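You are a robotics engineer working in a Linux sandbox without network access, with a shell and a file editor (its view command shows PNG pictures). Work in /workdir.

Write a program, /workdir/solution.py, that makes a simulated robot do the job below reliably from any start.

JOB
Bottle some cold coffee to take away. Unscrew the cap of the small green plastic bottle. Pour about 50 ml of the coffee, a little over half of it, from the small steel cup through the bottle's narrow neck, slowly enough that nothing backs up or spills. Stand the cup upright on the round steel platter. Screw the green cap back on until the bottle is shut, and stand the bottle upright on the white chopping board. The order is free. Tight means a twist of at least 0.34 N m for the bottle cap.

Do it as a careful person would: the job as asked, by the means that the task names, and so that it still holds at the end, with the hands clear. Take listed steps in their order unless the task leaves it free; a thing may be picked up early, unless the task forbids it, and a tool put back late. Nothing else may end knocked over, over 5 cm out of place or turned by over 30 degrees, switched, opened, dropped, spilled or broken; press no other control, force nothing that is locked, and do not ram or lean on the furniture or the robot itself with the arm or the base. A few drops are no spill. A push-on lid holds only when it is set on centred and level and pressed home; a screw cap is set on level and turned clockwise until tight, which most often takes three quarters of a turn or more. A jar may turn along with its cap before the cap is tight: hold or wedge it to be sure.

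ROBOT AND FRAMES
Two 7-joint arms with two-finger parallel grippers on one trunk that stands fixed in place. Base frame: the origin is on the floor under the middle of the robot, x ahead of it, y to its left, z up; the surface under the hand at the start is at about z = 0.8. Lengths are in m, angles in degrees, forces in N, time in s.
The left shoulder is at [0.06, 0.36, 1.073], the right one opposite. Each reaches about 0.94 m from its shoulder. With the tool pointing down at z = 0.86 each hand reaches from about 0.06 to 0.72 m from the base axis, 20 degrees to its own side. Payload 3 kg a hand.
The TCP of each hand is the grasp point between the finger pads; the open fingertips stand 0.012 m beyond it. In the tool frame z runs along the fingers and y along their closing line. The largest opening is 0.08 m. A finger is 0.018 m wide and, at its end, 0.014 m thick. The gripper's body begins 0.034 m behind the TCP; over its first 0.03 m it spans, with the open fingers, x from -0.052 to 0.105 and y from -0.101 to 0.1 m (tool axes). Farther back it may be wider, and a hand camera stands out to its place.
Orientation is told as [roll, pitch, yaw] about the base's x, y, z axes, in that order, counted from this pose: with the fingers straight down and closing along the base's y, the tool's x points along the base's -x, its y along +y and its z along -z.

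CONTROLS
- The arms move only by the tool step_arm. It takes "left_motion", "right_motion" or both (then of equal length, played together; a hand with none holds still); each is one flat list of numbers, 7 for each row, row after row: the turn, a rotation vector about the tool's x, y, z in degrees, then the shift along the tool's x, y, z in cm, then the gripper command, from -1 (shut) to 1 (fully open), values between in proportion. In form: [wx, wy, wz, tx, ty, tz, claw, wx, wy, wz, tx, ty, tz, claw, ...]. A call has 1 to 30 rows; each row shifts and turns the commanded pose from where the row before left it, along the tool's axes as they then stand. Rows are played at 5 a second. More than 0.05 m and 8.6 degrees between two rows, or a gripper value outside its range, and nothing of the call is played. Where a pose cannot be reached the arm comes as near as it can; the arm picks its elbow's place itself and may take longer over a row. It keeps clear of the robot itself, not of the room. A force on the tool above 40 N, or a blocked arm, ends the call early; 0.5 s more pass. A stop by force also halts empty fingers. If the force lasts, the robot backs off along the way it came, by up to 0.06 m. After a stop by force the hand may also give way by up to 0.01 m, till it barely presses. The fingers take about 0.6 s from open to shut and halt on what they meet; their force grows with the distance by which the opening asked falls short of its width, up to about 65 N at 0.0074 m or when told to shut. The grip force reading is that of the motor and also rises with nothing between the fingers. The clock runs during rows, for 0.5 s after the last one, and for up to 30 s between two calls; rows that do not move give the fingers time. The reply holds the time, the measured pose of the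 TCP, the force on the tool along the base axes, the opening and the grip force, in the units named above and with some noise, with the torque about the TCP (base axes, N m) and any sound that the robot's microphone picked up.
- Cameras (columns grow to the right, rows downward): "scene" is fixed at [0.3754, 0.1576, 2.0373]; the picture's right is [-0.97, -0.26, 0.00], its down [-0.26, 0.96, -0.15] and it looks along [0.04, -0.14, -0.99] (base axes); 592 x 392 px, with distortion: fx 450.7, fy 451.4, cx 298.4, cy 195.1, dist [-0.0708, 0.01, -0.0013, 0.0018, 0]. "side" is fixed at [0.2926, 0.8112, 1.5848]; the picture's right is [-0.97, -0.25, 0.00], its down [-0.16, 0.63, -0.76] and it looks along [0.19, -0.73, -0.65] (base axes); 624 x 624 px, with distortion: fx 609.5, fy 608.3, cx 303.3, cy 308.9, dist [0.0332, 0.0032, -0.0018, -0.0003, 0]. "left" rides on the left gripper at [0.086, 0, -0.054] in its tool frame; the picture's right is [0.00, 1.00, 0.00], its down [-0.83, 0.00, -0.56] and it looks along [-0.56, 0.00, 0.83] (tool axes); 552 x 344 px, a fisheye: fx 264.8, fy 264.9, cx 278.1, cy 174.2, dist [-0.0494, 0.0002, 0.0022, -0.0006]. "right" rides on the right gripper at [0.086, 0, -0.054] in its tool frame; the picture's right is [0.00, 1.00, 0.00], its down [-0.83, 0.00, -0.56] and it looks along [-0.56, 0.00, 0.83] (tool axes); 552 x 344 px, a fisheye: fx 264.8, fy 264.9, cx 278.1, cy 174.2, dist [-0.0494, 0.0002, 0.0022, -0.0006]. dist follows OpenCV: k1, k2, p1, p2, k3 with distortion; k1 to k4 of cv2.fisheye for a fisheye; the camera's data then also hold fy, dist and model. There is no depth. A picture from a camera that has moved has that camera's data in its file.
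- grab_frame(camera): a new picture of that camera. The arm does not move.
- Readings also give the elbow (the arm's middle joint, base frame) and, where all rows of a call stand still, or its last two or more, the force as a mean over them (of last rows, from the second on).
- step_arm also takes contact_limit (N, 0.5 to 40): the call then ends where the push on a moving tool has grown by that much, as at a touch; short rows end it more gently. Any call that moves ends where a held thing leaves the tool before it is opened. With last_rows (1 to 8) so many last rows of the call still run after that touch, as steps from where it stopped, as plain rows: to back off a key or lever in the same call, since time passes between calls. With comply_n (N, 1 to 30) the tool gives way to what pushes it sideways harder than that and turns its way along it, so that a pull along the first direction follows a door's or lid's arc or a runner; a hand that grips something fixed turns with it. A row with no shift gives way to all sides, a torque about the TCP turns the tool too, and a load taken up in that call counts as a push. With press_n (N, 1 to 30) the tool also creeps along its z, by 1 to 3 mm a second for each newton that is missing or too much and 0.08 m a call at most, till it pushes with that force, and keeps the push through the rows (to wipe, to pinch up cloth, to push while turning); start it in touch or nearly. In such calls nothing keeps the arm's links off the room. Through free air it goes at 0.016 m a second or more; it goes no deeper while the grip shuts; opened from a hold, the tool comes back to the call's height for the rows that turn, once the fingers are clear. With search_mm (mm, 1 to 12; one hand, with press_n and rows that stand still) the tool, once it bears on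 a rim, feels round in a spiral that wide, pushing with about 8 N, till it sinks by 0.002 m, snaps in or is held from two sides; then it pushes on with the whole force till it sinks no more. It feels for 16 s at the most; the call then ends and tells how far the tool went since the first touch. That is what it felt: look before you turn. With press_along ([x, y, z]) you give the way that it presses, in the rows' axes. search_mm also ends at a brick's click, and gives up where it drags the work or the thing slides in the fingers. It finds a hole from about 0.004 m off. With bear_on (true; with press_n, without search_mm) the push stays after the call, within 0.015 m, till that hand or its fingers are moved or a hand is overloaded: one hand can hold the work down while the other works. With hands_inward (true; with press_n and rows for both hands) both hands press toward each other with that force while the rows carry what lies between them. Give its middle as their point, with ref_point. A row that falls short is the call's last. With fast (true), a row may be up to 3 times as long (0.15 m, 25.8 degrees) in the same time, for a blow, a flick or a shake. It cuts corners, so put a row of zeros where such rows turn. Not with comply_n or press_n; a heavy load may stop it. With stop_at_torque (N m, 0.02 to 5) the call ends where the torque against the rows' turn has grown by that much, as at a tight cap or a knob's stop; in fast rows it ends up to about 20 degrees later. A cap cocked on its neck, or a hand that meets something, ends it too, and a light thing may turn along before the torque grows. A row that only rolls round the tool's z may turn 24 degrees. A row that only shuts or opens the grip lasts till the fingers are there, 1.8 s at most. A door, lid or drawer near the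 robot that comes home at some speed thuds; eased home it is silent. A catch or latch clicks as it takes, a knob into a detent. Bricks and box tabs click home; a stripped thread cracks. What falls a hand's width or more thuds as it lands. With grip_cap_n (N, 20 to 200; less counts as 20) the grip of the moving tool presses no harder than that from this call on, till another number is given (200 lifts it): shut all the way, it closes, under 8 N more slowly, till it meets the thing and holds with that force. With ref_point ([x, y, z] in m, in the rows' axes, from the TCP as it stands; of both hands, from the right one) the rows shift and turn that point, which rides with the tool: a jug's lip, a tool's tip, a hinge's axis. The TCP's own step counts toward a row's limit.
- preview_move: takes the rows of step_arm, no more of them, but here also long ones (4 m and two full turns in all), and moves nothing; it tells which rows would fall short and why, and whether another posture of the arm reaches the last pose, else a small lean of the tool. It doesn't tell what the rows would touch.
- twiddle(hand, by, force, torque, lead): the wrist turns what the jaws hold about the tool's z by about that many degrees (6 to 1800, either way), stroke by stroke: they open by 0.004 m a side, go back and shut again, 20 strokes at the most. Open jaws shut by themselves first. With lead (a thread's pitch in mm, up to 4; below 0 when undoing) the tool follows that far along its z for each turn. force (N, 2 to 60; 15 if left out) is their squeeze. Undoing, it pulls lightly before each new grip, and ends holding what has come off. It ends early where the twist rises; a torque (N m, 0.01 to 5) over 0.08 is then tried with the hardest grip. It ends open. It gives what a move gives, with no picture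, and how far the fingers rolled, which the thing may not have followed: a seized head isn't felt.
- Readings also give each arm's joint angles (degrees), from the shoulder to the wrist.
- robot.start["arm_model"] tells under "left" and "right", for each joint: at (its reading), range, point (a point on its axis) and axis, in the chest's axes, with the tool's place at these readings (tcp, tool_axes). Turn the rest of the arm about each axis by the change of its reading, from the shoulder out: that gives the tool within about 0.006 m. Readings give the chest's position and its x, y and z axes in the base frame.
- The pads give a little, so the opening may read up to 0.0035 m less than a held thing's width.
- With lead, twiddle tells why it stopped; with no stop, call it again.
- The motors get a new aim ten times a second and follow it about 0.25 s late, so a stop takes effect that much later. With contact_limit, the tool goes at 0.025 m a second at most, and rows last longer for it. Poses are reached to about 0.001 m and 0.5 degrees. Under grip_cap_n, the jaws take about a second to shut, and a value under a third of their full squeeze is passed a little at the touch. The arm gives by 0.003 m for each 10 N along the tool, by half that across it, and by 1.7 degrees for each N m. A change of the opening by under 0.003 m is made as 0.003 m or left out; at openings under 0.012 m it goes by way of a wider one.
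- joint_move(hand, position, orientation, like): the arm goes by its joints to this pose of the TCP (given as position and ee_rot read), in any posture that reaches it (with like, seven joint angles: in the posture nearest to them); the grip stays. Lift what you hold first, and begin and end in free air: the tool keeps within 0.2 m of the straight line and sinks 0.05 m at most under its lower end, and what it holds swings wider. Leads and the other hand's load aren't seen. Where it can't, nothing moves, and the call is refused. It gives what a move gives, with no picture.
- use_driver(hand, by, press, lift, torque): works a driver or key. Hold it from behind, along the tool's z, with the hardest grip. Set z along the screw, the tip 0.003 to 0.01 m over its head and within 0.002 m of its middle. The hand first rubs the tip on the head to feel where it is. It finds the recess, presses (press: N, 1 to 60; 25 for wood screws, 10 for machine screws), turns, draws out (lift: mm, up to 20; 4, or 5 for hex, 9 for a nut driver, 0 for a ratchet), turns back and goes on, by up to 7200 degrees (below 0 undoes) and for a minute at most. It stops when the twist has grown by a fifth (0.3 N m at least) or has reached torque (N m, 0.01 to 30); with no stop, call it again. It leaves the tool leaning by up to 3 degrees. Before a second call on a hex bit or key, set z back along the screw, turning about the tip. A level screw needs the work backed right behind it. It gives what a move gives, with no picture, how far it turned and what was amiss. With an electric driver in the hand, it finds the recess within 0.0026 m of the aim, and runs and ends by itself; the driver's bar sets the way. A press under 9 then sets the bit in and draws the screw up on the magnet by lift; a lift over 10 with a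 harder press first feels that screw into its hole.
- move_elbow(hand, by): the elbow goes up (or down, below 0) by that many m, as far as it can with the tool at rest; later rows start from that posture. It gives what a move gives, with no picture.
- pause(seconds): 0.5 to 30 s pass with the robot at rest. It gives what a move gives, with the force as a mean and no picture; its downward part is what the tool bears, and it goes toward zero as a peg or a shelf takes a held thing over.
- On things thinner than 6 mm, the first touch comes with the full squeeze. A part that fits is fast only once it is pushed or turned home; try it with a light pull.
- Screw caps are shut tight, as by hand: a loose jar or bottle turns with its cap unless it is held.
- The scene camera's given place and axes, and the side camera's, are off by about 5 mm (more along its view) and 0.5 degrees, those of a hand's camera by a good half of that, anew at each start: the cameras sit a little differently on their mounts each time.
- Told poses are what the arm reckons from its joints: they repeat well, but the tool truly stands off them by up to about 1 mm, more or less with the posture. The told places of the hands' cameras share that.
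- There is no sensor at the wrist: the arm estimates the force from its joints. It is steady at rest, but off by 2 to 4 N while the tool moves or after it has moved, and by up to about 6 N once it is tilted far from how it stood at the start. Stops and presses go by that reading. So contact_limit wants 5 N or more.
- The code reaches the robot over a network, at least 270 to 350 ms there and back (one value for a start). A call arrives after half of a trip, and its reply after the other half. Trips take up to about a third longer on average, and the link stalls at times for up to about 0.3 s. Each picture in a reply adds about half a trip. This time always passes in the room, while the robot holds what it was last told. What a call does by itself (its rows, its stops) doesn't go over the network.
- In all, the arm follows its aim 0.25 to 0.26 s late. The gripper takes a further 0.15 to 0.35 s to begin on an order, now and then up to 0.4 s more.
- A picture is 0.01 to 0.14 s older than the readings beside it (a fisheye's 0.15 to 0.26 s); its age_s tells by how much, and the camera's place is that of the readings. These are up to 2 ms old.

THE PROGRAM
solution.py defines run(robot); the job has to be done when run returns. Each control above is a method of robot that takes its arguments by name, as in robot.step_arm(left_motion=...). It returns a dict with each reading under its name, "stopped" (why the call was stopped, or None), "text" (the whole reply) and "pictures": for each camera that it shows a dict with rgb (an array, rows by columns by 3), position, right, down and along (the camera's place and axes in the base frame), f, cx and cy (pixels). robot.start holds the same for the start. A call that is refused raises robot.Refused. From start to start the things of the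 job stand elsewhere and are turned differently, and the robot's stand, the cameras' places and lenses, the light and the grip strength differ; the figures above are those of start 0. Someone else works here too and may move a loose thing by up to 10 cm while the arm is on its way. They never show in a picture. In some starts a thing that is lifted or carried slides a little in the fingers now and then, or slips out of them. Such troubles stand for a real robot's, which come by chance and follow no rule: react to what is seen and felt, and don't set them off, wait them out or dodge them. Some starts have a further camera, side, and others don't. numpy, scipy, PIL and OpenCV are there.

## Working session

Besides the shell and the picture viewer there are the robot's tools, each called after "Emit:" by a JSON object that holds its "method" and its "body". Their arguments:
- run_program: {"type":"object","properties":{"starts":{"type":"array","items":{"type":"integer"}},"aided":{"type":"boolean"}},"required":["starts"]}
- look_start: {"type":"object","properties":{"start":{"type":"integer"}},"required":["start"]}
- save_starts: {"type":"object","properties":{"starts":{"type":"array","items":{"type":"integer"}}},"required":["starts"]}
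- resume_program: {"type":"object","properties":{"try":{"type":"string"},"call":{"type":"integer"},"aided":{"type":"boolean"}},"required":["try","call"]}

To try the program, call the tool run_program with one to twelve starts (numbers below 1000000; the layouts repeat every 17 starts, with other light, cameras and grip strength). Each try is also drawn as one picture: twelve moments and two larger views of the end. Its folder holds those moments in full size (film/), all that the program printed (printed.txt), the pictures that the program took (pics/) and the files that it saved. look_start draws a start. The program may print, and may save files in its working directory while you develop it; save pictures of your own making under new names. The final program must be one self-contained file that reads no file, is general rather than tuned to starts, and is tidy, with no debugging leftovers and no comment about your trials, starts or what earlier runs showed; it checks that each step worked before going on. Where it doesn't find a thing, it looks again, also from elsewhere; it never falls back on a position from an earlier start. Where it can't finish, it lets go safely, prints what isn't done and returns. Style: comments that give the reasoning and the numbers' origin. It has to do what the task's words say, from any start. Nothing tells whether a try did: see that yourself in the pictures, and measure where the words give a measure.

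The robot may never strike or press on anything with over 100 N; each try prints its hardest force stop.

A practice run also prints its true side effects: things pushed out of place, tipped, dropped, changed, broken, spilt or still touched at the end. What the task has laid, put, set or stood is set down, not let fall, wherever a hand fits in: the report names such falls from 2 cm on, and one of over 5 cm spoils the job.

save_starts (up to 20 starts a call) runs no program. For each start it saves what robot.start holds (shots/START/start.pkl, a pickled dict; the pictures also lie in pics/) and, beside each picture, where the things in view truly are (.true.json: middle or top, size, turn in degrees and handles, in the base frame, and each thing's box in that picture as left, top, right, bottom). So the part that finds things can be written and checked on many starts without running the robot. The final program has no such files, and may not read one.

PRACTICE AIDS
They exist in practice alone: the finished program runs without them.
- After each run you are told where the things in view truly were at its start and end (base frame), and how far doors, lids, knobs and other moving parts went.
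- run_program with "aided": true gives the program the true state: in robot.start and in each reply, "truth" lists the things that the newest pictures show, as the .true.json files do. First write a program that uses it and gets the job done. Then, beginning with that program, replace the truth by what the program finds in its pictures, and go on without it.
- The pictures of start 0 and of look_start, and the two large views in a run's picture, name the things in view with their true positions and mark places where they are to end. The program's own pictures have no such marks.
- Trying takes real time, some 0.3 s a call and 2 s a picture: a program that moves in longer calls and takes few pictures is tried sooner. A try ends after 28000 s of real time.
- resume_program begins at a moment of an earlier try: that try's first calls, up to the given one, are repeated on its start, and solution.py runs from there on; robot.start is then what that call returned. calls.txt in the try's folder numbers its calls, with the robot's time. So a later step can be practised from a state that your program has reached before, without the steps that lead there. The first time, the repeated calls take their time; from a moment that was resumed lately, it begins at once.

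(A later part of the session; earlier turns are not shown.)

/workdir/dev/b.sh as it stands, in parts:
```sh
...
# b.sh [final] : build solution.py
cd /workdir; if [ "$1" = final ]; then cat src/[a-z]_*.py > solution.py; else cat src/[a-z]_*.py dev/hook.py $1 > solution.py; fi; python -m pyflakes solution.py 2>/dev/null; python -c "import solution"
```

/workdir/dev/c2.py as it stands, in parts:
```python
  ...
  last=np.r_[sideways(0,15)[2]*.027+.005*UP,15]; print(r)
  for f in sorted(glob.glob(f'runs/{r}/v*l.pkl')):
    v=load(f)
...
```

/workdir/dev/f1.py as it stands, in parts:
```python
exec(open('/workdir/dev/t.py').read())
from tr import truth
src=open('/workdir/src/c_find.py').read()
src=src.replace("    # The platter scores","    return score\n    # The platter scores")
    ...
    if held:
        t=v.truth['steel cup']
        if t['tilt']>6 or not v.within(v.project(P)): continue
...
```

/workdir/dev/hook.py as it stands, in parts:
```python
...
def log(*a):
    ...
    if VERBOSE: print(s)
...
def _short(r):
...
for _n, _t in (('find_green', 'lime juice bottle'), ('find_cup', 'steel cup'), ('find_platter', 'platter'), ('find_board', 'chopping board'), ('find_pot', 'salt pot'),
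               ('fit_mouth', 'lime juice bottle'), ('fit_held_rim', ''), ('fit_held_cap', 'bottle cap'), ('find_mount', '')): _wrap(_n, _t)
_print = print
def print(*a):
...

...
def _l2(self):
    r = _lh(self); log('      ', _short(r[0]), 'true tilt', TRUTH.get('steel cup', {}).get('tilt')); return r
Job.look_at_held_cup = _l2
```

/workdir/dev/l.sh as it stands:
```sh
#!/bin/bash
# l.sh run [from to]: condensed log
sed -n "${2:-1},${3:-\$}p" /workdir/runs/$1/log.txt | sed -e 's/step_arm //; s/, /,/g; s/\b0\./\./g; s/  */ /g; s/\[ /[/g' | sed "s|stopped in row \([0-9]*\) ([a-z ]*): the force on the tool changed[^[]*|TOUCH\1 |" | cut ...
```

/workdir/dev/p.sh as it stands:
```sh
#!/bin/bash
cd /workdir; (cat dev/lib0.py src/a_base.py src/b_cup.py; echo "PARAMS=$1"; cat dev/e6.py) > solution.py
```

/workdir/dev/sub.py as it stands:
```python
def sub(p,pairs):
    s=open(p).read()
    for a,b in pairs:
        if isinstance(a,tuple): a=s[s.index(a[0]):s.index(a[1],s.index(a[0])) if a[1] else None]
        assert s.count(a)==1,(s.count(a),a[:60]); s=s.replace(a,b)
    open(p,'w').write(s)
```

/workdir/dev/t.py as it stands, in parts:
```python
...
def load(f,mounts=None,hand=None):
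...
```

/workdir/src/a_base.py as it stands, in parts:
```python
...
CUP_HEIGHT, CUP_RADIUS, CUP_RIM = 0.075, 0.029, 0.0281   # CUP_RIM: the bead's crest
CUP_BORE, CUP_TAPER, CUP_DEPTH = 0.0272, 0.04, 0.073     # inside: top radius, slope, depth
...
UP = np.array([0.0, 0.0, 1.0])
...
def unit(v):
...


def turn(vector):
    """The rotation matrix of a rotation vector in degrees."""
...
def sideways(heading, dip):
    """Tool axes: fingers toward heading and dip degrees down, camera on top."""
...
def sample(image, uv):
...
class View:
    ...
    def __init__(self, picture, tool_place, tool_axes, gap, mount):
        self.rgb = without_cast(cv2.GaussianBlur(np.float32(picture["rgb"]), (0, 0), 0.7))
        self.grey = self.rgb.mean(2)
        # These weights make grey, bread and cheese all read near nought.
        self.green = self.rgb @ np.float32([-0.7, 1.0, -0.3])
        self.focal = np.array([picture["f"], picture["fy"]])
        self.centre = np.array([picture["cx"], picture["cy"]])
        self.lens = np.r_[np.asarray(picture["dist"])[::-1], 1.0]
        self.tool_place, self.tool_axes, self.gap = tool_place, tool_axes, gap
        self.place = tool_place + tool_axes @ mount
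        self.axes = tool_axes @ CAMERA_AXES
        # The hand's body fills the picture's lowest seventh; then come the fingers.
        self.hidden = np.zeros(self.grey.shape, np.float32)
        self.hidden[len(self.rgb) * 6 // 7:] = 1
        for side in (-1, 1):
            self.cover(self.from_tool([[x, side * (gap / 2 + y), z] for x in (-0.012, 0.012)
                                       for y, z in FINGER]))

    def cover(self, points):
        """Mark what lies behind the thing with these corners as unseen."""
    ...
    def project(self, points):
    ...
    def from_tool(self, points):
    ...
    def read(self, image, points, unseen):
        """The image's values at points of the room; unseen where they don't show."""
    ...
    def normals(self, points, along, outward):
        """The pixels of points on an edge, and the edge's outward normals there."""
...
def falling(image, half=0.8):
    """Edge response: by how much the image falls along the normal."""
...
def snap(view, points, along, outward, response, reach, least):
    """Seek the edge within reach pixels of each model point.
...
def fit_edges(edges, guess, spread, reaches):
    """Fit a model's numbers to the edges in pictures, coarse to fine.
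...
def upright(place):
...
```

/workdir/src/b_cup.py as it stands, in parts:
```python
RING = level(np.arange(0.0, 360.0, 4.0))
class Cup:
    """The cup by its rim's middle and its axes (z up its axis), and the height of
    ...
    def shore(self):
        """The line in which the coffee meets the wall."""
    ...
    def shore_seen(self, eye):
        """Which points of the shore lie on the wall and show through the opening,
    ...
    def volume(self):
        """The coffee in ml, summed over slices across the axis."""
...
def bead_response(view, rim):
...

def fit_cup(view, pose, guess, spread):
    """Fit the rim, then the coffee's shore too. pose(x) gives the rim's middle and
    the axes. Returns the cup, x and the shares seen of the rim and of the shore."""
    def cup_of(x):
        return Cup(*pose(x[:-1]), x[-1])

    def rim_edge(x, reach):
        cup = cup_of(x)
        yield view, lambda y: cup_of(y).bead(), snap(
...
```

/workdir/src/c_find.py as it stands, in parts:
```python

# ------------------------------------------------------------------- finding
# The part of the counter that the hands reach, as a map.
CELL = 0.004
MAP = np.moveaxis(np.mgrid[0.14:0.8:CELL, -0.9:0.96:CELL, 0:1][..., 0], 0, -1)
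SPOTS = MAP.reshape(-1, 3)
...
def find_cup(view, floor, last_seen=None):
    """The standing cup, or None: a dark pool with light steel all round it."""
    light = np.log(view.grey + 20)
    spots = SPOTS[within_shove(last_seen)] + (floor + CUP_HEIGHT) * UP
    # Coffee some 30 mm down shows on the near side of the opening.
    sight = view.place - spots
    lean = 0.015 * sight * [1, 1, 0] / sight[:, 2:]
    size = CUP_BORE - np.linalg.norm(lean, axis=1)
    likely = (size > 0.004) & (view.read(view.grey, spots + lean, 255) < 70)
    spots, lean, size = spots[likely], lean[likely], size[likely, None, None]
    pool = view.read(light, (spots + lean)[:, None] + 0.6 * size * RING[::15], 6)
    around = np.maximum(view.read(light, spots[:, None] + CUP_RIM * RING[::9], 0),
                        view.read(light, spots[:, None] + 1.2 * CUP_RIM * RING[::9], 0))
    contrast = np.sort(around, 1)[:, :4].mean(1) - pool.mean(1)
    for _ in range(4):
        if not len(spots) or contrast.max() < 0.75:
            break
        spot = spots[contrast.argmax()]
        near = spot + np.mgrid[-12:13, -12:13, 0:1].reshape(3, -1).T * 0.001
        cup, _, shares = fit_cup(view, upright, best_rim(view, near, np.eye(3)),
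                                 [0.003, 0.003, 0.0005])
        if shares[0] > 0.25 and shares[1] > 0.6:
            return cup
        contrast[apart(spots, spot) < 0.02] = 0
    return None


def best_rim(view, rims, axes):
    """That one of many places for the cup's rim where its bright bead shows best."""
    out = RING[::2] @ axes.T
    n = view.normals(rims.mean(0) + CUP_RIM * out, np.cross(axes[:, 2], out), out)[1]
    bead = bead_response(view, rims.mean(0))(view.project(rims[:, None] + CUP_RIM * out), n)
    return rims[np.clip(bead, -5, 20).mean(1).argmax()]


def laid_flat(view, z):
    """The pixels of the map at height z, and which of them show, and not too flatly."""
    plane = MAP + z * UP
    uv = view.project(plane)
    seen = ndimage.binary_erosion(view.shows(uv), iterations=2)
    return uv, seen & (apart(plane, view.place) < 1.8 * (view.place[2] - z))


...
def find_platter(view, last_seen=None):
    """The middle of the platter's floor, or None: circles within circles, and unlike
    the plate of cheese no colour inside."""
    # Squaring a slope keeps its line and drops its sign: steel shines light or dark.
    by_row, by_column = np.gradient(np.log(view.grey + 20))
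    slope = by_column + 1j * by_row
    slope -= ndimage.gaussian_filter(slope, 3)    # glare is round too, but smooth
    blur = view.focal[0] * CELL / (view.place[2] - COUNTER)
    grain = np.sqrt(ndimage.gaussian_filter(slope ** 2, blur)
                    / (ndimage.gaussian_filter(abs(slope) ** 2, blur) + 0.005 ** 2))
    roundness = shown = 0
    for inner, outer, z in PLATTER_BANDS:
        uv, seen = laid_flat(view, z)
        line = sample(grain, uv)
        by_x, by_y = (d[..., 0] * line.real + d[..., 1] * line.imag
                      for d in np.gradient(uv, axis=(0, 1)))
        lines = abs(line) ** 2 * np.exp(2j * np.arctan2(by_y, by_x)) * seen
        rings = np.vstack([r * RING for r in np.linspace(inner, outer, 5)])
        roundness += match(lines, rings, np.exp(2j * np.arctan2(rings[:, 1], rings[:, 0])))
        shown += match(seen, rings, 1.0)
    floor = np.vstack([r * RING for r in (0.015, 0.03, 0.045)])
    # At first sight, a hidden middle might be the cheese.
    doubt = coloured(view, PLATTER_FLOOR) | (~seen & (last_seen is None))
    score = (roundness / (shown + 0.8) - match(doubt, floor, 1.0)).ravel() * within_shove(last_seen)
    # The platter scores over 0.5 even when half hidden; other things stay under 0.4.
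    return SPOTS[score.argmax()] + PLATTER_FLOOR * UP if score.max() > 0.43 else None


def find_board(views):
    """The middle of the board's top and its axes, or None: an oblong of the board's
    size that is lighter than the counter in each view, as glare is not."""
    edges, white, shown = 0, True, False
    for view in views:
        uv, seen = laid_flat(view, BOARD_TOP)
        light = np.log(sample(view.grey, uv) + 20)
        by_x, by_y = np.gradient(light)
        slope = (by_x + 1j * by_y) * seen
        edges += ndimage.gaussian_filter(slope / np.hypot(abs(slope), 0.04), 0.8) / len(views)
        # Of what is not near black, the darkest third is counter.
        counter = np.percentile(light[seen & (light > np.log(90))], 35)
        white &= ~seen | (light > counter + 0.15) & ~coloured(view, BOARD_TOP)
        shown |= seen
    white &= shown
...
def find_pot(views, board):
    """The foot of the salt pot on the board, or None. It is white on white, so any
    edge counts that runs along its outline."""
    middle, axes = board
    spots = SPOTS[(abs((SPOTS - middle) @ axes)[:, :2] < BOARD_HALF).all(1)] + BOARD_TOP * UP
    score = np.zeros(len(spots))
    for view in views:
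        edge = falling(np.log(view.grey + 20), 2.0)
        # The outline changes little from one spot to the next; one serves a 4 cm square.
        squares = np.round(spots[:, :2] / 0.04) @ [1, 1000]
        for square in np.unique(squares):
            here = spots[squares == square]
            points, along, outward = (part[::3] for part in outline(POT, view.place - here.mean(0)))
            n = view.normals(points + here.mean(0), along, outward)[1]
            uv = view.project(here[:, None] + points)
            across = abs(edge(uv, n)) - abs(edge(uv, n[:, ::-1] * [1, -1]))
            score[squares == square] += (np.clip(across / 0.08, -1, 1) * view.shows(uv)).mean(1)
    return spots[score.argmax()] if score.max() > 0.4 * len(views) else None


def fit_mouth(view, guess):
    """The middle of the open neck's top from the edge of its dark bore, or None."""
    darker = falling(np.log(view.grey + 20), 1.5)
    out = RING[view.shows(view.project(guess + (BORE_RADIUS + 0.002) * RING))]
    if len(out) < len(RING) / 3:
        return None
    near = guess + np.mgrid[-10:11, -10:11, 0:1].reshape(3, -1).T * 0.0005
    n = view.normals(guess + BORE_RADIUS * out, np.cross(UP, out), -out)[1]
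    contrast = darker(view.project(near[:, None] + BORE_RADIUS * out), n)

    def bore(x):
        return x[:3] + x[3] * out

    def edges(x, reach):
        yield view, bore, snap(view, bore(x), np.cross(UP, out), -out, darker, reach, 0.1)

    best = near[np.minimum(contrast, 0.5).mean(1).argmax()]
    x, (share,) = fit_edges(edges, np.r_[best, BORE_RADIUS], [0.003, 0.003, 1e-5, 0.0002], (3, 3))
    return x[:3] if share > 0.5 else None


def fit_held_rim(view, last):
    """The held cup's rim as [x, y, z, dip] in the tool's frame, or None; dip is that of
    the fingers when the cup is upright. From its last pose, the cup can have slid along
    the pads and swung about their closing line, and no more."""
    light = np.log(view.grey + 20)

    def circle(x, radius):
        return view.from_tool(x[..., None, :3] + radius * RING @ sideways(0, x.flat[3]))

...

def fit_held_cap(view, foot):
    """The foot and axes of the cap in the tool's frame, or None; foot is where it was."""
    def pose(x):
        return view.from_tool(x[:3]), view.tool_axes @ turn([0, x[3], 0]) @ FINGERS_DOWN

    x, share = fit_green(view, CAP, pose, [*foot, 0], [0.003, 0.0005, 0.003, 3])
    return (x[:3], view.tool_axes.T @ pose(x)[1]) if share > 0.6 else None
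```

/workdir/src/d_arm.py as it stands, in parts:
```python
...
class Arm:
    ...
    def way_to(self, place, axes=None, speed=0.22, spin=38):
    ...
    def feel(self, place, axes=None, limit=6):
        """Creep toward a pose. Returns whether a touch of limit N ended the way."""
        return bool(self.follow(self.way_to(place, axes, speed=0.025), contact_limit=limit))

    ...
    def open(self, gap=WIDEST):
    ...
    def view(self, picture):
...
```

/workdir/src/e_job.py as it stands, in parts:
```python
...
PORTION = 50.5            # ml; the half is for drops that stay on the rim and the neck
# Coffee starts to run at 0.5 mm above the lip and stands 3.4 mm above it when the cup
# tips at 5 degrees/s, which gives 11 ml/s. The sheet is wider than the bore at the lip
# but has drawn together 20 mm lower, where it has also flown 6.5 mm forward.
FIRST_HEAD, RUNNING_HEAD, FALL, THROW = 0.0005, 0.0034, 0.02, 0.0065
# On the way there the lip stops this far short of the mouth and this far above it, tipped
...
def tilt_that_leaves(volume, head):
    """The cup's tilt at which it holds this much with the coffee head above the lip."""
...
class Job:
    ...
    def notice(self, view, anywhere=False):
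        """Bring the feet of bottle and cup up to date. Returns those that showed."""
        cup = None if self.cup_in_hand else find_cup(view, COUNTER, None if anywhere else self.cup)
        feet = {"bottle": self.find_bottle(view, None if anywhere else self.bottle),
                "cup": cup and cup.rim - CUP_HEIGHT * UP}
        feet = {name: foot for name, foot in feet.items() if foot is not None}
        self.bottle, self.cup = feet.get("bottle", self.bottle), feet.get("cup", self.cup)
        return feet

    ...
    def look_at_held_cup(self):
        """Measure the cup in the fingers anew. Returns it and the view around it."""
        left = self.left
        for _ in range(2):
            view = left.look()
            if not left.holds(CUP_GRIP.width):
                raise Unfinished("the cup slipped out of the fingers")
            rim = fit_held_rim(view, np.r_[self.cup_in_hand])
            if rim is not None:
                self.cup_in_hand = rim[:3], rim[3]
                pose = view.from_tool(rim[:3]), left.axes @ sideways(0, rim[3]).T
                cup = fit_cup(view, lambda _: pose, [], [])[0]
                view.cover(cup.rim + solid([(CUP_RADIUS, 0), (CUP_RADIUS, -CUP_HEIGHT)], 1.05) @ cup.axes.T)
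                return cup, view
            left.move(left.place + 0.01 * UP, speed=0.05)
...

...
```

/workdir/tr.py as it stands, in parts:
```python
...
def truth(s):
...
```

```bash
cd /workdir; W=230 dev/l.sh 031_start36 | sed -n '/^58 /,$p' | grep -v find_ | head -40; echo; W=130 dev/l.sh 031_start42 | grep -E "Cup|held_rim|fit_mouth" | grep -v None | sed -n 6,40p
```

```text
58 left t 104.2 [.5071,.2436,.851] [-.7,2.9,-1.6] [-.38,.03,-.25] .0797 .0 [1 21 -7 140 88 72 20]
59 left {'grip_cap_n': 200} t 106.4 [.5076,.2435,.851] [-.4,2.8,-1.5] [-.39,.06,-.29] .0549 68.2 [1 21 -7 140 88 72 20]
 fit_held_rim [.0244 -.0001 -.0048 19.5105]
 Cup([.5085 .2398 .8756] tilt .5 88.1ml) true tilt 0
62 left t 110.5 stopped in row 6 (left hand): the held thing left the tool; the commanded pose is now the measured one [.5073,.2438,.9513] [1.3,.0,-2.0] [-.3,.07,-.38] .0227 .0 [1 5 -7 145 82 72 33]
PRINT Trying to pour the coffee: the left arm stopped: stopped in row 6 (left hand): the held thing left the tool; the commanded pose is now the measured one
63 left t 112.4 [.5075,.2437,.9512] [1.2,-.1,-1.9] [-.22,.06,-.37] .08 .0 [1 5 -7 145 82 72 33]
64 left t 114.2 [.4959,.3088,.9753] [-.1,-.2,-1.3] [-.17,-.14,-.25] .08 .0 [-4 1 -12 145 73 77 35]
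65 left t 115.9 [.4956,.3083,1.0506] [-.4,.7,-.2] [-.23,-.01,-.31] .08 .0 [-5 -9 -12 144 69 79 46]
66 left t 117.5 [.4817,.3856,1.0494] [-.8,-1.3,-1.6] [-.11,-.05,-.1] .08 .1 [-10 -6 -18 141 62 86 42]
69 joint_move left t 122.0 [.4196,.2937,1.2202] [-.8,-1.0,-.5] [-.03,-.18,-.05] .08 .0 [4 -25 4 120 4 99 8]
72 left t 126.2 [.4202,.4442,1.22] [-.7,.0,-3.0] [.03,-.16,.04] .08 .1 [-2 -25 -7 120 -5 99 -8]
75 left t 130.8 [.4206,.1935,1.2208] [-.5,1.1,-.2] [.03,-.05,.02] .08 .0 [8 -21 12 116 8 98 18]
PRINT Trying to pour the coffee: no sight of the cup
78 joint_move left t 135.6 [.4813,.385,1.0503] [-.8,-.1,-1.3] [-.13,-.1,-.08] .08 .0 [-14 -6 -15 141 62 87 43]
81 joint_move left t 139.9 [.4202,.2934,1.2198] [-.1,.4,-1.2] [.07,.02,-.01] .08 .1 [3 -25 5 120 4 99 7]
84 left t 144.2 [.42,.4443,1.2201] [.0,-1.3,-.2] [.17,-.09,.0] .08 .0 [-3 -25 -7 120 -5 99 -9]
87 left t 148.8 [.4192,.1936,1.2207] [-.9,.5,-.8] [.01,-.12,-.01] .08 .1 [7 -21 12 116 9 98 18]
PRINT Trying to pour the coffee: no sight of the cup
90 right t 152.3 [.4489,-.274,1.002] [.3,-.3,.2] [.05,.0,.0] .0278 58.1 [-9 -22 22 151 10 50 -65]
91 right t 155.9 [.3499,-.1756,1.0027] [.7,.1,-.4] [-.06,-.03,-.04] .0277 57.4 [-11 -42 44 158 33 59 26]
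92 right t 158.2 [.3498,-.2961,1.0021] [.9,-.4,-1.0] [.05,.06,-.1] .0277 57.1 [-16 -48 31 166 26 60 12]
93 right t 160.7 [.4727,-.4129,1.0026] [.3,.4,-.7] [-.13,.31,-.13] .0277 57.0 [-36 -20 28 148 12 50 4]
94 right t 163.7 [.4731,-.4116,.8388] [.1,-.4,.2] [.08,.01,-.17] .0277 57.1 [-37 8 28 153 -10 20 20]
95 right {'contact_limit': 6} t 165.6 stopped in row 5 (right hand): the force on the tool passed its limit at 40 N (the readings are from after the stop); the commanded pose is now the measured one ['stops so far: 1,the hardest a
96 right t 166.8 ['stops so far: 1,the hardest at 40 N'] [.4728,-.4116,.8281] [.3,.5,-.9] [-.06,.02,-.15] .0277 56.9 [-36 10 26 153 -14 19 23]
97 right t 168.4 ['stops so far: 1,the hardest at 40 N'] [.4728,-.4116,.8281] [.3,.4,-.6] [-.05,.02,-.15] .0396 .0 [-36 10 26 153 -14 19 23]
98 right t 170.0 ['stops so far: 1,the hardest at 40 N'] [.4728,-.4116,.8281] [.5,.4,-.8] [-.05,.03,-.15] .0797 .0 [-36 10 26 153 -14 19 23]
99 right t 172.4 ['stops so far: 1,the hardest at 40 N'] [.473,-.4115,1.0605] [.4,-.1,.1] [-.02,-.22,-.18] .0797 .1 [-33 -24 25 143 12 59 4]
100 right t 173.6 ['stops so far: 1,the hardest at 40 N'] [.4731,-.4116,1.0604] [.2,-.1,.0] [-.04,-.26,-.19] .0797 .1 [-33 -24 25 143 12 60 4]
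PRINT Not done: pour the coffee; stand the cup on the platter; find the board again; screw the cap on; stand the bottle on the board.

 find_cup Cup([.4806 .2853 .877 ] tilt .0 86.0ml) true [.481,.284,.838] 87.0 0
 fit_held_rim [.0194 -.0001 -.0003 17.6458]
 Cup([.4813 .2841 .876 ] tilt 2.4 88.6ml) true tilt 0
 fit_held_rim [.0193 -. -.0002 18.2272]
 Cup([.5215 .2462 1.0428] tilt .7 87.9ml) true tilt 3
 fit_held_rim [.019 -.0001 -.0004 19.6983]
 Cup([.4644 .1141 .9941] tilt 20.9 85.4ml) true tilt 21
 fit_mouth [.4361 .0492 .943 ] true [.436,.049,.871] 139.0 0
 fit_held_rim [.0189 -. -.0004 19.7935]
 Cup([.4522 .0878 .9854] tilt 37.5 84.3ml) true tilt 37
 fit_mouth [.4356 .0491 .943 ] true [.436,.049,.871] 139.0 0
 fit_held_rim [.0192 -.0001 -.0002 18.4345]
 Cup([.4449 .0693 .9826] tilt 46.1 80.9ml) true tilt 44
 fit_mouth [.4358 .0496 .943 ] true [.436,.049,.871] 139.0 0
 fit_held_rim [.0191 . -.0003 19.2583]
 Cup([.4698 .1307 .9924] tilt .9 43.7ml) true tilt 2
 fit_held_rim [.0194 -. -.0004 18.245 ]
 Cup([.377 .653 .9404] tilt 1.3 46.0ml) true tilt 1
 fit_held_rim [.0195 -.0001 -.0003 17.716 ]
 Cup([.4388 .5952 .9196] tilt .6 47.0ml) true tilt 2
 fit_held_rim [.0193 -. -.0002 17.8934]
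 Cup([.5126 .5203 .9089] tilt .2 47.5ml) true tilt 2
 fit_held_rim [.0192 -. -.0002 17.3339]
 Cup([.5119 .52 .8809] tilt .4 46.6ml) true tilt 1
 fit_held_rim [.0183 .0002 .0015 16.4171]
 fit_mouth [.4362 .0493 .9431] true [.436,.049,.871] 139.0 0
 fit_mouth [.4369 .0494 .9443] true [.436,.049,.872] 139.0 0
```

```bash
cd /workdir; cat > dev/c3.py <<'E'
exec(open('/workdir/dev/t.py').read())
from multiprocessing import Pool
def fit_coffee(view,pose,guess,spread):
    def cup_of(x): return Cup(*pose(x[:-1]), x[-1])
    def edges(x, reach):
        cup = cup_of(x)
        seen, along, inward = cup.shore_seen(view.place)
        yield view, lambda y: cup_of(y).shore()[seen], snap(view, cup.shore()[seen], along, inward, falling(view.grey), reach, 5)
    def shore_contrast(surface):
        cup = Cup(*pose(guess), surface)
        seen, along, inward = cup.shore_seen(view.place)
        if seen.sum() < 12: return 0.0
        return darkening(*view.normals(cup.shore()[seen], along, inward)).mean()
    darkening = falling(np.log(view.grey + 20), 1.5)
    s=max(np.arange(-0.068, -0.004, 0.0005), key=shore_contrast)
    x,sh=fit_edges(edges,np.r_[guess,s],np.r_[spread,.003],(6,3,3))
    return cup_of(x),x,sh[0]
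def run(r):
    out=[r]; last=np.array([.0194,0,0,20.])
    for f in sorted(glob.glob(f'{r}/v*l.pkl')):
        v=load(f); T=v.truth.get('steel cup')
        if T is None or np.linalg.norm(T['centre']-v.tool_place)>.03: continue
        x=fit_held_rim(v,last)
        if x is None: continue
        last=x; hand=np.degrees(np.arctan2(-v.tool_axes[2,2],v.tool_axes[2,0]))
        pose=lambda d:(v.from_tool(x[:3]),v.tool_axes@sideways(0,d[0]).T)
        a=fit_coffee(v,pose,[x[3]],[1e-3])[0]; b,y,sh=fit_coffee(v,pose,[x[3]],[3]); c=fit_coffee(v,pose,[20.],[1e-3])[0]
        out.append(f"{v.name} rim {(x[[0,2]]*1e3).round(1)} hand {hand:.1f} truetilt {T['tilt']} | dip rim {x[3]:.1f} joint {y[0]:.1f} ({sh:.2f}) | vol {a.volume():.1f} {b.volume():.1f} at20 {c.volume():.1f}")
    return '\n'.join(out)
print('\n'.join(Pool(2).map(run,sys.argv[1:])))
E
OMP_NUM_THREADS=1 python dev/c3.py runs/031_start42 runs/030_start3[579] runs/030_start41 runs/029_start21
```

```text
runs/031_start42
v061l rim [19.4 -0.3] hand 20.0 truetilt 0 | dip rim 17.6 joint 20.1 (0.99) | vol 88.6 85.3 at20 85.4
v065l rim [19.3 -0.2] hand 17.5 truetilt 3 | dip rim 18.2 joint 19.5 (0.96) | vol 87.9 86.2 at20 85.6
v068l rim [19.  -0.4] hand 40.6 truetilt 21 | dip rim 19.7 joint 19.9 (0.99) | vol 85.4 85.2 at20 85.1
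v071l rim [18.9 -0.4] hand 57.3 truetilt 37 | dip rim 19.8 joint 20.6 (1.00) | vol 84.3 84.3 at20 84.3
v074l rim [19.2 -0.2] hand 64.5 truetilt 44 | dip rim 18.4 joint 20.3 (1.00) | vol 80.9 82.1 at20 81.9
v078l rim [19.1 -0.3] hand 18.4 truetilt 2 | dip rim 19.3 joint 20.4 (1.00) | vol 43.7 40.7 at20 41.7
v081l rim [19.4 -0.4] hand 19.5 truetilt 1 | dip rim 18.2 joint 20.2 (0.93) | vol 46.1 41.1 at20 41.5
v084l rim [19.5 -0.3] hand 18.3 truetilt 2 | dip rim 17.7 joint 20.0 (0.93) | vol 47.1 41.1 at20 41.2
v087l rim [19.3 -0.2] hand 17.8 truetilt 2 | dip rim 17.9 joint 20.1 (0.95) | vol 47.6 41.5 at20 41.7
v090l rim [19.2 -0.2] hand 17.7 truetilt 1 | dip rim 17.3 joint 19.1 (0.94) | vol 46.7 42.0 at20 39.8
v093l rim [18.3  1.5] hand 17.7 truetilt 0 | dip rim 16.4 joint 18.0 (0.92) | vol 46.3 42.2 at20 36.3
runs/030_start35
v061l rim [19.8  0.2] hand 20.1 truetilt 0 | dip rim 16.9 joint 19.1 (0.99) | vol 89.1 86.2 at20 84.9
v065l rim [19.3 -0.3] hand 17.3 truetilt 3 | dip rim 20.0 joint 20.2 (0.96) | vol 87.2 87.0 at20 87.2
v068l rim [19.2 -0.3] hand 42.5 truetilt 22 | dip rim 20.2 joint 20.3 (1.00) | vol 85.9 85.8 at20 86.0
v071l rim [19.2 -0.3] hand 57.6 truetilt 38 | dip rim 20.2 joint 20.6 (1.00) | vol 83.5 83.6 at20 83.5
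v074l rim [19.2 -0.3] hand 65.0 truetilt 45 | dip rim 20.6 joint 20.6 (1.00) | vol 83.8 83.7 at20 83.3
v078l rim [19.2 -0.3] hand 21.0 truetilt 1 | dip rim 20.4 joint 20.6 (0.96) | vol 34.4 33.8 at20 35.7
v082l rim [19.6 -0.1] hand 20.2 truetilt 0 | dip rim 18.6 joint 20.0 (0.92) | vol 38.5 35.2 at20 35.2
v085l rim [19.9  0.3] hand 18.6 truetilt 2 | dip rim 16.7 joint 19.5 (0.91) | vol 42.7 35.0 at20 33.6
v091l rim [19.9  0.4] hand 16.8 truetilt 3 | dip rim 16.4 joint 19.3 (0.96) | vol 44.1 35.3 at20 33.4
v094l rim [20.   0.5] hand 16.5 truetilt 3 | dip rim 15.7 joint 18.4 (0.93) | vol 43.3 35.6 at20 30.8
v097l rim [19.1  3.1] hand 16.5 truetilt 0 | dip rim 15.7 joint 16.5 (0.97) | vol 38.6 36.3 at20 24.0
runs/030_start37
v061l rim [19.4 -1. ] hand 19.9 truetilt 0 | dip rim 19.2 joint 20.2 (0.98) | vol 88.1 86.9 at20 87.1
v065l rim [19.3 -1.1] hand 19.4 truetilt 1 | dip rim 20.2 joint 20.4 (0.96) | vol 87.4 87.1 at20 87.6
v068l rim [19.3 -1.1] hand 43.2 truetilt 23 | dip rim 20.0 joint 20.2 (1.00) | vol 85.6 85.4 at20 85.6
v071l rim [19.3 -1.1] hand 57.9 truetilt 38 | dip rim 19.9 joint 20.5 (1.00) | vol 84.1 84.2 at20 84.2
v074l rim [19.3 -1.1] hand 64.8 truetilt 45 | dip rim 20.2 joint 20.5 (0.94) | vol 83.5 83.8 at20 83.3
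v078l rim [19.3 -1.1] hand 20.2 truetilt 0 | dip rim 20.4 joint 20.6 (0.96) | vol 35.1 34.6 at20 36.1
v081l rim [19.7 -0.9] hand 20.5 truetilt 0 | dip rim 18.2 joint 20.0 (0.94) | vol 40.2 35.5 at20 35.5
v084l rim [19.8 -0.7] hand 17.9 truetilt 2 | dip rim 17.4 joint 19.8 (0.96) | vol 42.4 35.6 at20 35.0
v087l rim [19.7 -0.5] hand 17.4 truetilt 3 | dip rim 17.2 joint 19.7 (0.97) | vol 43.4 36.0 at20 35.1
v090l rim [20.1 -0.1] hand 17.4 truetilt 0 | dip rim 14.7 joint 17.2 (1.00) | vol 43.4 36.0 at20 25.6
v093l rim [19.   0.6] hand 17.4 truetilt 0 | dip rim 14.4 joint 17.0 (0.97) | vol 43.6 36.0 at20 25.0
runs/030_start39
v067l rim [19.6 -0.6] hand 20.0 truetilt 0 | dip rim 19.1 joint 20.1 (1.00) | vol 87.7 86.3 at20 86.5
v071l rim [20.1  1.1] hand 19.2 truetilt 0 | dip rim 17.0 joint 18.5 (0.96) | vol 88.3 86.6 at20 84.4
v074l rim [20.1  2. ] hand 40.1 truetilt 21 | dip rim 18.1 joint 18.9 (1.00) | vol 85.5 84.9 at20 84.2
v077l rim [20.1  2. ] hand 56.2 truetilt 38 | dip rim 18.0 joint 18.7 (0.99) | vol 83.8 83.9 at20 83.8
v080l rim [20.  2.] hand 63.2 truetilt 45 | dip rim 18.5 joint 18.5 (0.87) | vol 83.1 83.1 at20 83.6
v084l rim [20.3  2. ] hand 18.6 truetilt 0 | dip rim 17.7 joint 18.9 (0.93) | vol 37.9 34.6 at20 31.1
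v087l rim [20.3  1.8] hand 17.9 truetilt 1 | dip rim 17.9 joint 19.0 (1.00) | vol 38.6 35.5 at20 32.3
v090l rim [20.3  1.9] hand 17.9 truetilt 1 | dip rim 17.8 joint 18.7 (0.97) | vol 38.7 36.3 at20 32.3
v093l rim [20.3  2. ] hand 17.4 truetilt 1 | dip rim 17.4 joint 18.7 (0.96) | vol 40.0 36.4 at20 32.4
v096l rim [20.4  2.1] hand 17.4 truetilt 0 | dip rim 17.0 joint 17.6 (1.00) | vol 38.2 36.8 at20 28.5
v099l rim [20.2  2.3] hand 17.4 truetilt 0 | dip rim 17.1 joint 17.5 (1.00) | vol 37.9 37.0 at20 28.3
runs/030_start41
v067l rim [19.7 -0.5] hand 20.0 truetilt 0 | dip rim 19.2 joint 20.5 (1.00) | vol 87.4 85.8 at20 86.4
v071l rim [19.7 -0.6] hand 19.2 truetilt 1 | dip rim 19.4 joint 20.4 (0.88) | vol 87.6 86.4 at20 86.8
v074l rim [19.5 -0.5] hand 42.6 truetilt 23 | dip rim 19.8 joint 20.2 (1.00) | vol 85.5 85.2 at20 85.4
v077l rim [19.5 -0.5] hand 57.9 truetilt 38 | dip rim 19.8 joint 20.7 (0.98) | vol 83.7 83.9 at20 83.8
v080l rim [19.5 -0.5] hand 65.1 truetilt 45 | dip rim 20.1 joint 20.8 (0.96) | vol 83.2 83.6 at20 83.1
v084l rim [19.6 -0.6] hand 20.1 truetilt 0 | dip rim 20.0 joint 20.7 (0.96) | vol 36.0 34.1 at20 35.8
v087l rim [20.  -0.5] hand 19.9 truetilt 0 | dip rim 18.6 joint 20.4 (0.96) | vol 39.5 34.5 at20 35.3
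v090l rim [20.  -0.2] hand 18.8 truetilt 1 | dip rim 17.9 joint 20.0 (0.94) | vol 40.6 34.5 at20 34.6
v093l rim [20. -0.] hand 17.6 truetilt 3 | dip rim 17.2 joint 19.8 (0.95) | vol 42.6 34.7 at20 34.2
v096l rim [20.8  0.2] hand 17.3 truetilt 0 | dip rim 16.3 joint 17.5 (0.97) | vol 38.5 35.1 at20 26.7
v099l rim [18.9  0.6] hand 17.3 truetilt 0 | dip rim 17.2 joint 17.6 (1.00) | vol 36.4 35.2 at20 27.0
runs/029_start21
v067l rim [19.6 -0.7] hand 19.7 truetilt 0 | dip rim 19.0 joint 19.7 (0.99) | vol 87.6 86.5 at20 86.2
v071l rim [19.7 -0.6] hand 19.1 truetilt 1 | dip rim 18.4 joint 19.3 (0.96) | vol 87.7 86.5 at20 85.4
v074l rim [19.5 -0.6] hand 41.2 truetilt 21 | dip rim 19.2 joint 19.7 (0.87) | vol 84.8 84.5 at20 84.2
v077l rim [19.5 -0.6] hand 57.5 truetilt 38 | dip rim 19.3 joint 20.0 (0.95) | vol 83.8 83.8 at20 83.8
v080l rim [19.5 -0.7] hand 64.5 truetilt 45 | dip rim 19.5 joint 20.0 (0.91) | vol 82.5 82.8 at20 82.8
v084l rim [19.6 -0.6] hand 19.6 truetilt 0 | dip rim 19.3 joint 19.8 (0.79) | vol 36.7 35.0 at20 34.2
v087l rim [22.7  1.5] hand 19.2 truetilt 2 | dip rim 16.5 joint 17.0 (0.90) | vol 37.0 36.0 at20 27.3
v090l rim [22.7  1.5] hand 16.9 truetilt 0 | dip rim 16.3 joint 17.0 (0.87) | vol 37.5 36.0 at20 27.0
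v093l rim [22.7  1.6] hand 16.3 truetilt 1 | dip rim 16.3 joint 16.9 (0.90) | vol 37.8 36.2 at20 26.7
v096l rim [22.6  1.8] hand 16.3 truetilt 0 | dip rim 14.5 joint 15.7 (0.90) | vol 39.8 37.0 at20 23.1
v099l rim [22.4  1.7] hand 16.3 truetilt 0 | dip rim 14.8 joint 15.8 (0.92) | vol 39.7 37.2 at20 23.8
```

```bash
cd /workdir; cat > /tmp/a.py <<'E'
exec(open('/workdir/dev/t.py').read())
for first,used,joint,rest,n in [(88.6,18.43,20.3,41.1,42),(89.1,20.6,20.6,35.1,35),(88.1,20.2,20.5,35.5,37),(87.7,18.5,18.5,35.8,39),(87.4,20.1,20.8,34.5,41),(87.6,19.5,20,35.5,21)]:
    t=tilt_that_leaves(first-50.5,.0034)+used-joint
    hs=np.linspace(0,.005,51); print(n,round(t,1),np.interp(rest,[Cup(np.zeros(3),turn([0,t,0]),h-CUP_BORE*np.sin(np.radians(t))).volume() for h in hs],hs).round(5))
E
python /tmp/a.py; for r in 029_start21 030_start35 030_start37 030_start39 030_start41; do grep -m1 "^ *Cup" runs/$r/log.txt; done
```

```text
42 68.6 0.00287
35 70.3 0.00236
37 70.4 0.00255
39 70.8 0.00299
41 70.3 0.00216
21 70.4 0.00255
       Cup([0.3466 0.2729 0.8757] tilt 0.7 87.6ml) true tilt 0
       Cup([0.4989 0.1772 0.876 ] tilt 2.5 88.8ml) true tilt 0
       Cup([0.4192 0.1535 0.8754] tilt 0.5 88.0ml) true tilt 0
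       Cup([0.4412 0.2385 0.8758] tilt 0.9 87.7ml) true tilt 0
       Cup([0.4734 0.2514 0.8755] tilt 0.8 87.4ml) true tilt 0
```

```bash
cd /workdir; python - <<'E'
exec(open('dev/sub.py').read())
sub('src/b_cup.py',[(("def fit_cup(",None),'''def best_rim(view, rims):
    """That one of many places for an upright cup's rim where its bright bead shows best."""
    out = RING[::2]
    n = view.normals(rims.mean(0) + CUP_RIM * out, np.cross(UP, out), out)[1]
    bead = bead_response(view, rims.mean(0))(view.project(rims[:, None] + CUP_RIM * out), n)
    return rims[np.clip(bead, -5, 20).mean(1).argmax()]


def best_surface(view, rim, axes):
    """That height of the coffee at which its shore best parts light from dark."""
    def contrast(surface):
        cup = Cup(rim, axes, surface)
        seen, along, inward = cup.shore_seen(view.place)
        if seen.sum() < 12:
            return 0.0
        return falling(view.light, 1.5)(*view.normals(cup.shore()[seen], along, inward)).mean()

    return max(np.arange(-0.068, -0.004, 0.0005), key=contrast)


def shore_edge(view, cup_of, x, reach):
    """The coffee's shore as an edge for fit_edges; cup_of(x) gives the cup."""
    cup = cup_of(x)
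    seen, along, inward = cup.shore_seen(view.place)
    return view, lambda y: cup_of(y).shore()[seen], snap(
        view, cup.shore()[seen], along, inward, falling(view.grey), reach, 5)


def fit_standing_cup(view, rim):
    """Fit the rim, then the coffee's shore too. Returns the rim's middle, or None."""
    def cup_of(x):
        return Cup(*upright(x[:3]), x[3])

    def rim_edge(x, reach):
        yield view, lambda y: cup_of(y).bead(), snap(
            view, cup_of(x).bead(), np.cross(UP, RING), RING, bead_response(view, rim), reach, 3)

    def both_edges(x, reach):
        yield from rim_edge(x, reach)
        yield shore_edge(view, cup_of, x, reach)

    spread = [0.003, 0.003, 0.0005, 0.003]
    x, _ = fit_edges(rim_edge, np.r_[rim, 0.0], spread, (8, 4, 3))
    x[3] = best_surface(view, *upright(x[:3]))
    x, shares = fit_edges(both_edges, x, spread, (3, 3))
    # Against the steel counter only part of the bead stands out.
    return x[:3] if shares[0] > 0.25 and shares[1] > 0.6 else None


def fit_held_rim(view, last):
    """The held cup's rim as [x, y, z, dip] in the tool's frame, or None; dip is that of
    the fingers when the cup is upright. From its last pose, the cup can have slid along
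    the pads and swung about their closing line, and no more."""
    def circle(x, radius):
        return view.from_tool(x[..., None, :3] + radius * RING @ sideways(0, x.flat[3]))

    def sides(x, half):
        """The bead is lighter than the inside; the background may be lighter or darker."""
        out = unit(circle(x, 1.0) - circle(x, 0.0))
        along, darker = np.roll(out, 1, 0) - np.roll(out, -1, 0), falling(view.light, half)
        return [(CUP_BORE, along, -out, darker),
                (CUP_RADIUS, along, out, lambda uv, n: abs(darker(uv, n)))]

    def contrast(xs):
        return sum(np.minimum(response(view.project(circle(xs, radius)), view.normals(
            circle(last, radius), along, out)[1]), 0.2).mean(1)
            for radius, along, out, response in sides(last, 2.0))

    def edges(x, reach):
        for radius, along, out, response in sides(x, 0.8):
            yield view, lambda y, radius=radius: circle(y, radius), snap(
                view, circle(x, radius), along, out, response, reach, 0.05)

    slides = np.mgrid[-10:11, 0:1, -10:11, 0:1].reshape(4, -1).T * 0.001
    # The wider searches run only if the cup isn't plainly where it was.
    searches = (0 * slides[:1], [0]), (slides, [-3, 0, 3]), (2 * slides, range(-18, 19, 3))
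    fits = []
    for shifts, swings in searches:
        poses = [last + shifts + [0, 0, 0, swing] for swing in swings]
        start = np.vstack(poses)[np.concatenate([contrast(xs) for xs in poses]).argmax()]
        fits.append(fit_edges(edges, start, [0.003, 0.001, 0.003, 3], (3, 2.5, 2, 2)))
        x, shares = max(fits, key=lambda fit: sum(fit[1]))
        if shares[0] > 0.8 and shares[1] > 0.65:
            break
    return x if min(shares) > 0.5 else None


def fit_held_cup(view, rim, dip):
    """The held cup, and its rim and dip anew, or None. The rim alone tells the dip to
    2 degrees; where the coffee shows under it tells it to half a degree."""
    found = fit_held_rim(view, np.r_[rim, dip])
    if found is None:
        return None

    def cup_of(x):
        return Cup(view.from_tool(found[:3]), view.tool_axes @ sideways(0, x[0]).T, x[1])

    rough = cup_of([found[3], 0.0])
    x, (share,) = fit_edges(lambda x, reach: [shore_edge(view, cup_of, x, reach)],
                            [found[3], best_surface(view, rough.rim, rough.axes)],
                            [3, 0.003], (6, 3, 3))
    return (cup_of(x), (found[:3], x[0])) if share > 0.5 else None
''')])
sub('src/c_find.py',[(("def fit_held_rim(","def fit_held_cap("),""),(("def best_rim(","def laid_flat("),""),
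('''    """The standing cup, or None: a dark pool with light steel all round it."""
    light = np.log(view.grey + 20)
''','''    """The standing cup's foot, or None: a dark pool with light steel all round it."""
    light = view.light
'''),
(("        cup, _, shares = fit_cup(","        contrast[apart"),'''        rim = fit_standing_cup(view, best_rim(view, near))
        if rim is not None:
            return rim - CUP_HEIGHT * UP
'''),
("np.gradient(np.log(view.grey + 20))","np.gradient(view.light)"),
("np.log(sample(view.grey, uv) + 20)","sample(view.light, uv)"),
("edge = falling(np.log(view.grey + 20), 2.0)","edge = falling(view.light, 2.0)"),
("darker = falling(np.log(view.grey + 20), 1.5)","darker = falling(view.light, 1.5)"),
("\n\n\n# ------------------------------------------------------------------- finding","\n\n# ------------------------------------------------------------------- finding"),
] if open('src/c_find.py').read().startswith('\n\n\n') else [(("def fit_held_rim(","def fit_held_cap("),""),(("def best_rim(","def laid_flat("),""),
('''    """The standing cup, or None: a dark pool with light steel all round it."""
    light = np.log(view.grey + 20)
''','''    """The standing cup's foot, or None: a dark pool with light steel all round it."""
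    light = view.light
'''),
(("        cup, _, shares = fit_cup(","        contrast[apart"),'''        rim = fit_standing_cup(view, best_rim(view, near))
        if rim is not None:
            return rim - CUP_HEIGHT * UP
'''),
("np.gradient(np.log(view.grey + 20))","np.gradient(view.light)"),
("np.log(sample(view.grey, uv) + 20)","sample(view.light, uv)"),
("edge = falling(np.log(view.grey + 20), 2.0)","edge = falling(view.light, 2.0)"),
("darker = falling(np.log(view.grey + 20), 1.5)","darker = falling(view.light, 1.5)")])
sub('src/a_base.py',[("        # These weights make grey","        # Steps in the logarithm don't depend on the exposure; 20 keeps dark grain down.\n        self.light = np.log(self.grey + 20)\n        # These weights make grey")])
sub('src/d_arm.py',[("self.way_to(place, axes, speed=0.025), contact_limit","self.way_to(place, axes, speed=0.016), contact_limit")])
sub('src/e_job.py',[('"cup": cup and cup.rim - CUP_HEIGHT * UP}','"cup": cup}'),
(("            rim = fit_held_rim(view, np.r_","                view.cover(cup.rim"),'''            found = fit_held_cup(view, *self.cup_in_hand)
            if found:
                cup, self.cup_in_hand = found
'''),("stands 3.4 mm above it when the cup\n# tips at 5 degrees/s, which gives 11 ml/s.","is left 2.5 mm above it when the cup\n# tips at 5 degrees/s, which gives 11 ml/s."),("0.0005, 0.0034,","0.0005, 0.0025,")])
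sub('dev/hook.py',[("('fit_held_rim', ''), ",""),("log('      ', _short(r[0]),","log('      ', np.r_[self.cup_in_hand], _short(r[0]),")])
E
dev/b.sh; cat > /tmp/a.py <<'E'
exec(open('/workdir/dev/t.py').read())
for f in ['runs/031_start42/v061l.pkl','runs/031_start42/v074l.pkl','runs/030_start35/v091l.pkl','runs/031_start36/v061l.pkl']:
    v=load(f); t=time.time(); c,h=fit_held_cup(v,np.array([.019,0,0]),20); print(c.volume(),h,time.time()-t)
print(find_cup(load('runs/031_start42/v005l.pkl'),.8),find_cup(load('runs/031_start42/v057l.pkl'),.8))
E
python /tmp/a.py
```

```text
85.32115344989863 (array([ 0.0194, -0.0001, -0.0003]), np.float64(20.08116644487562)) 0.09343290328979492
83.54267179417924 (array([ 0.0188, -0.    , -0.0005]), np.float64(20.78684051877632)) 0.382460355758667
35.300443186680276 (array([0.0199, 0.    , 0.0004]), np.float64(19.302713027386037)) 0.36861443519592285
86.4162116968922 (array([ 0.0244, -0.0001, -0.0048]), np.float64(20.86746880071368)) 0.18800902366638184
[0.4789 0.2861 0.8004] [0.4806 0.2853 0.802 ]
```

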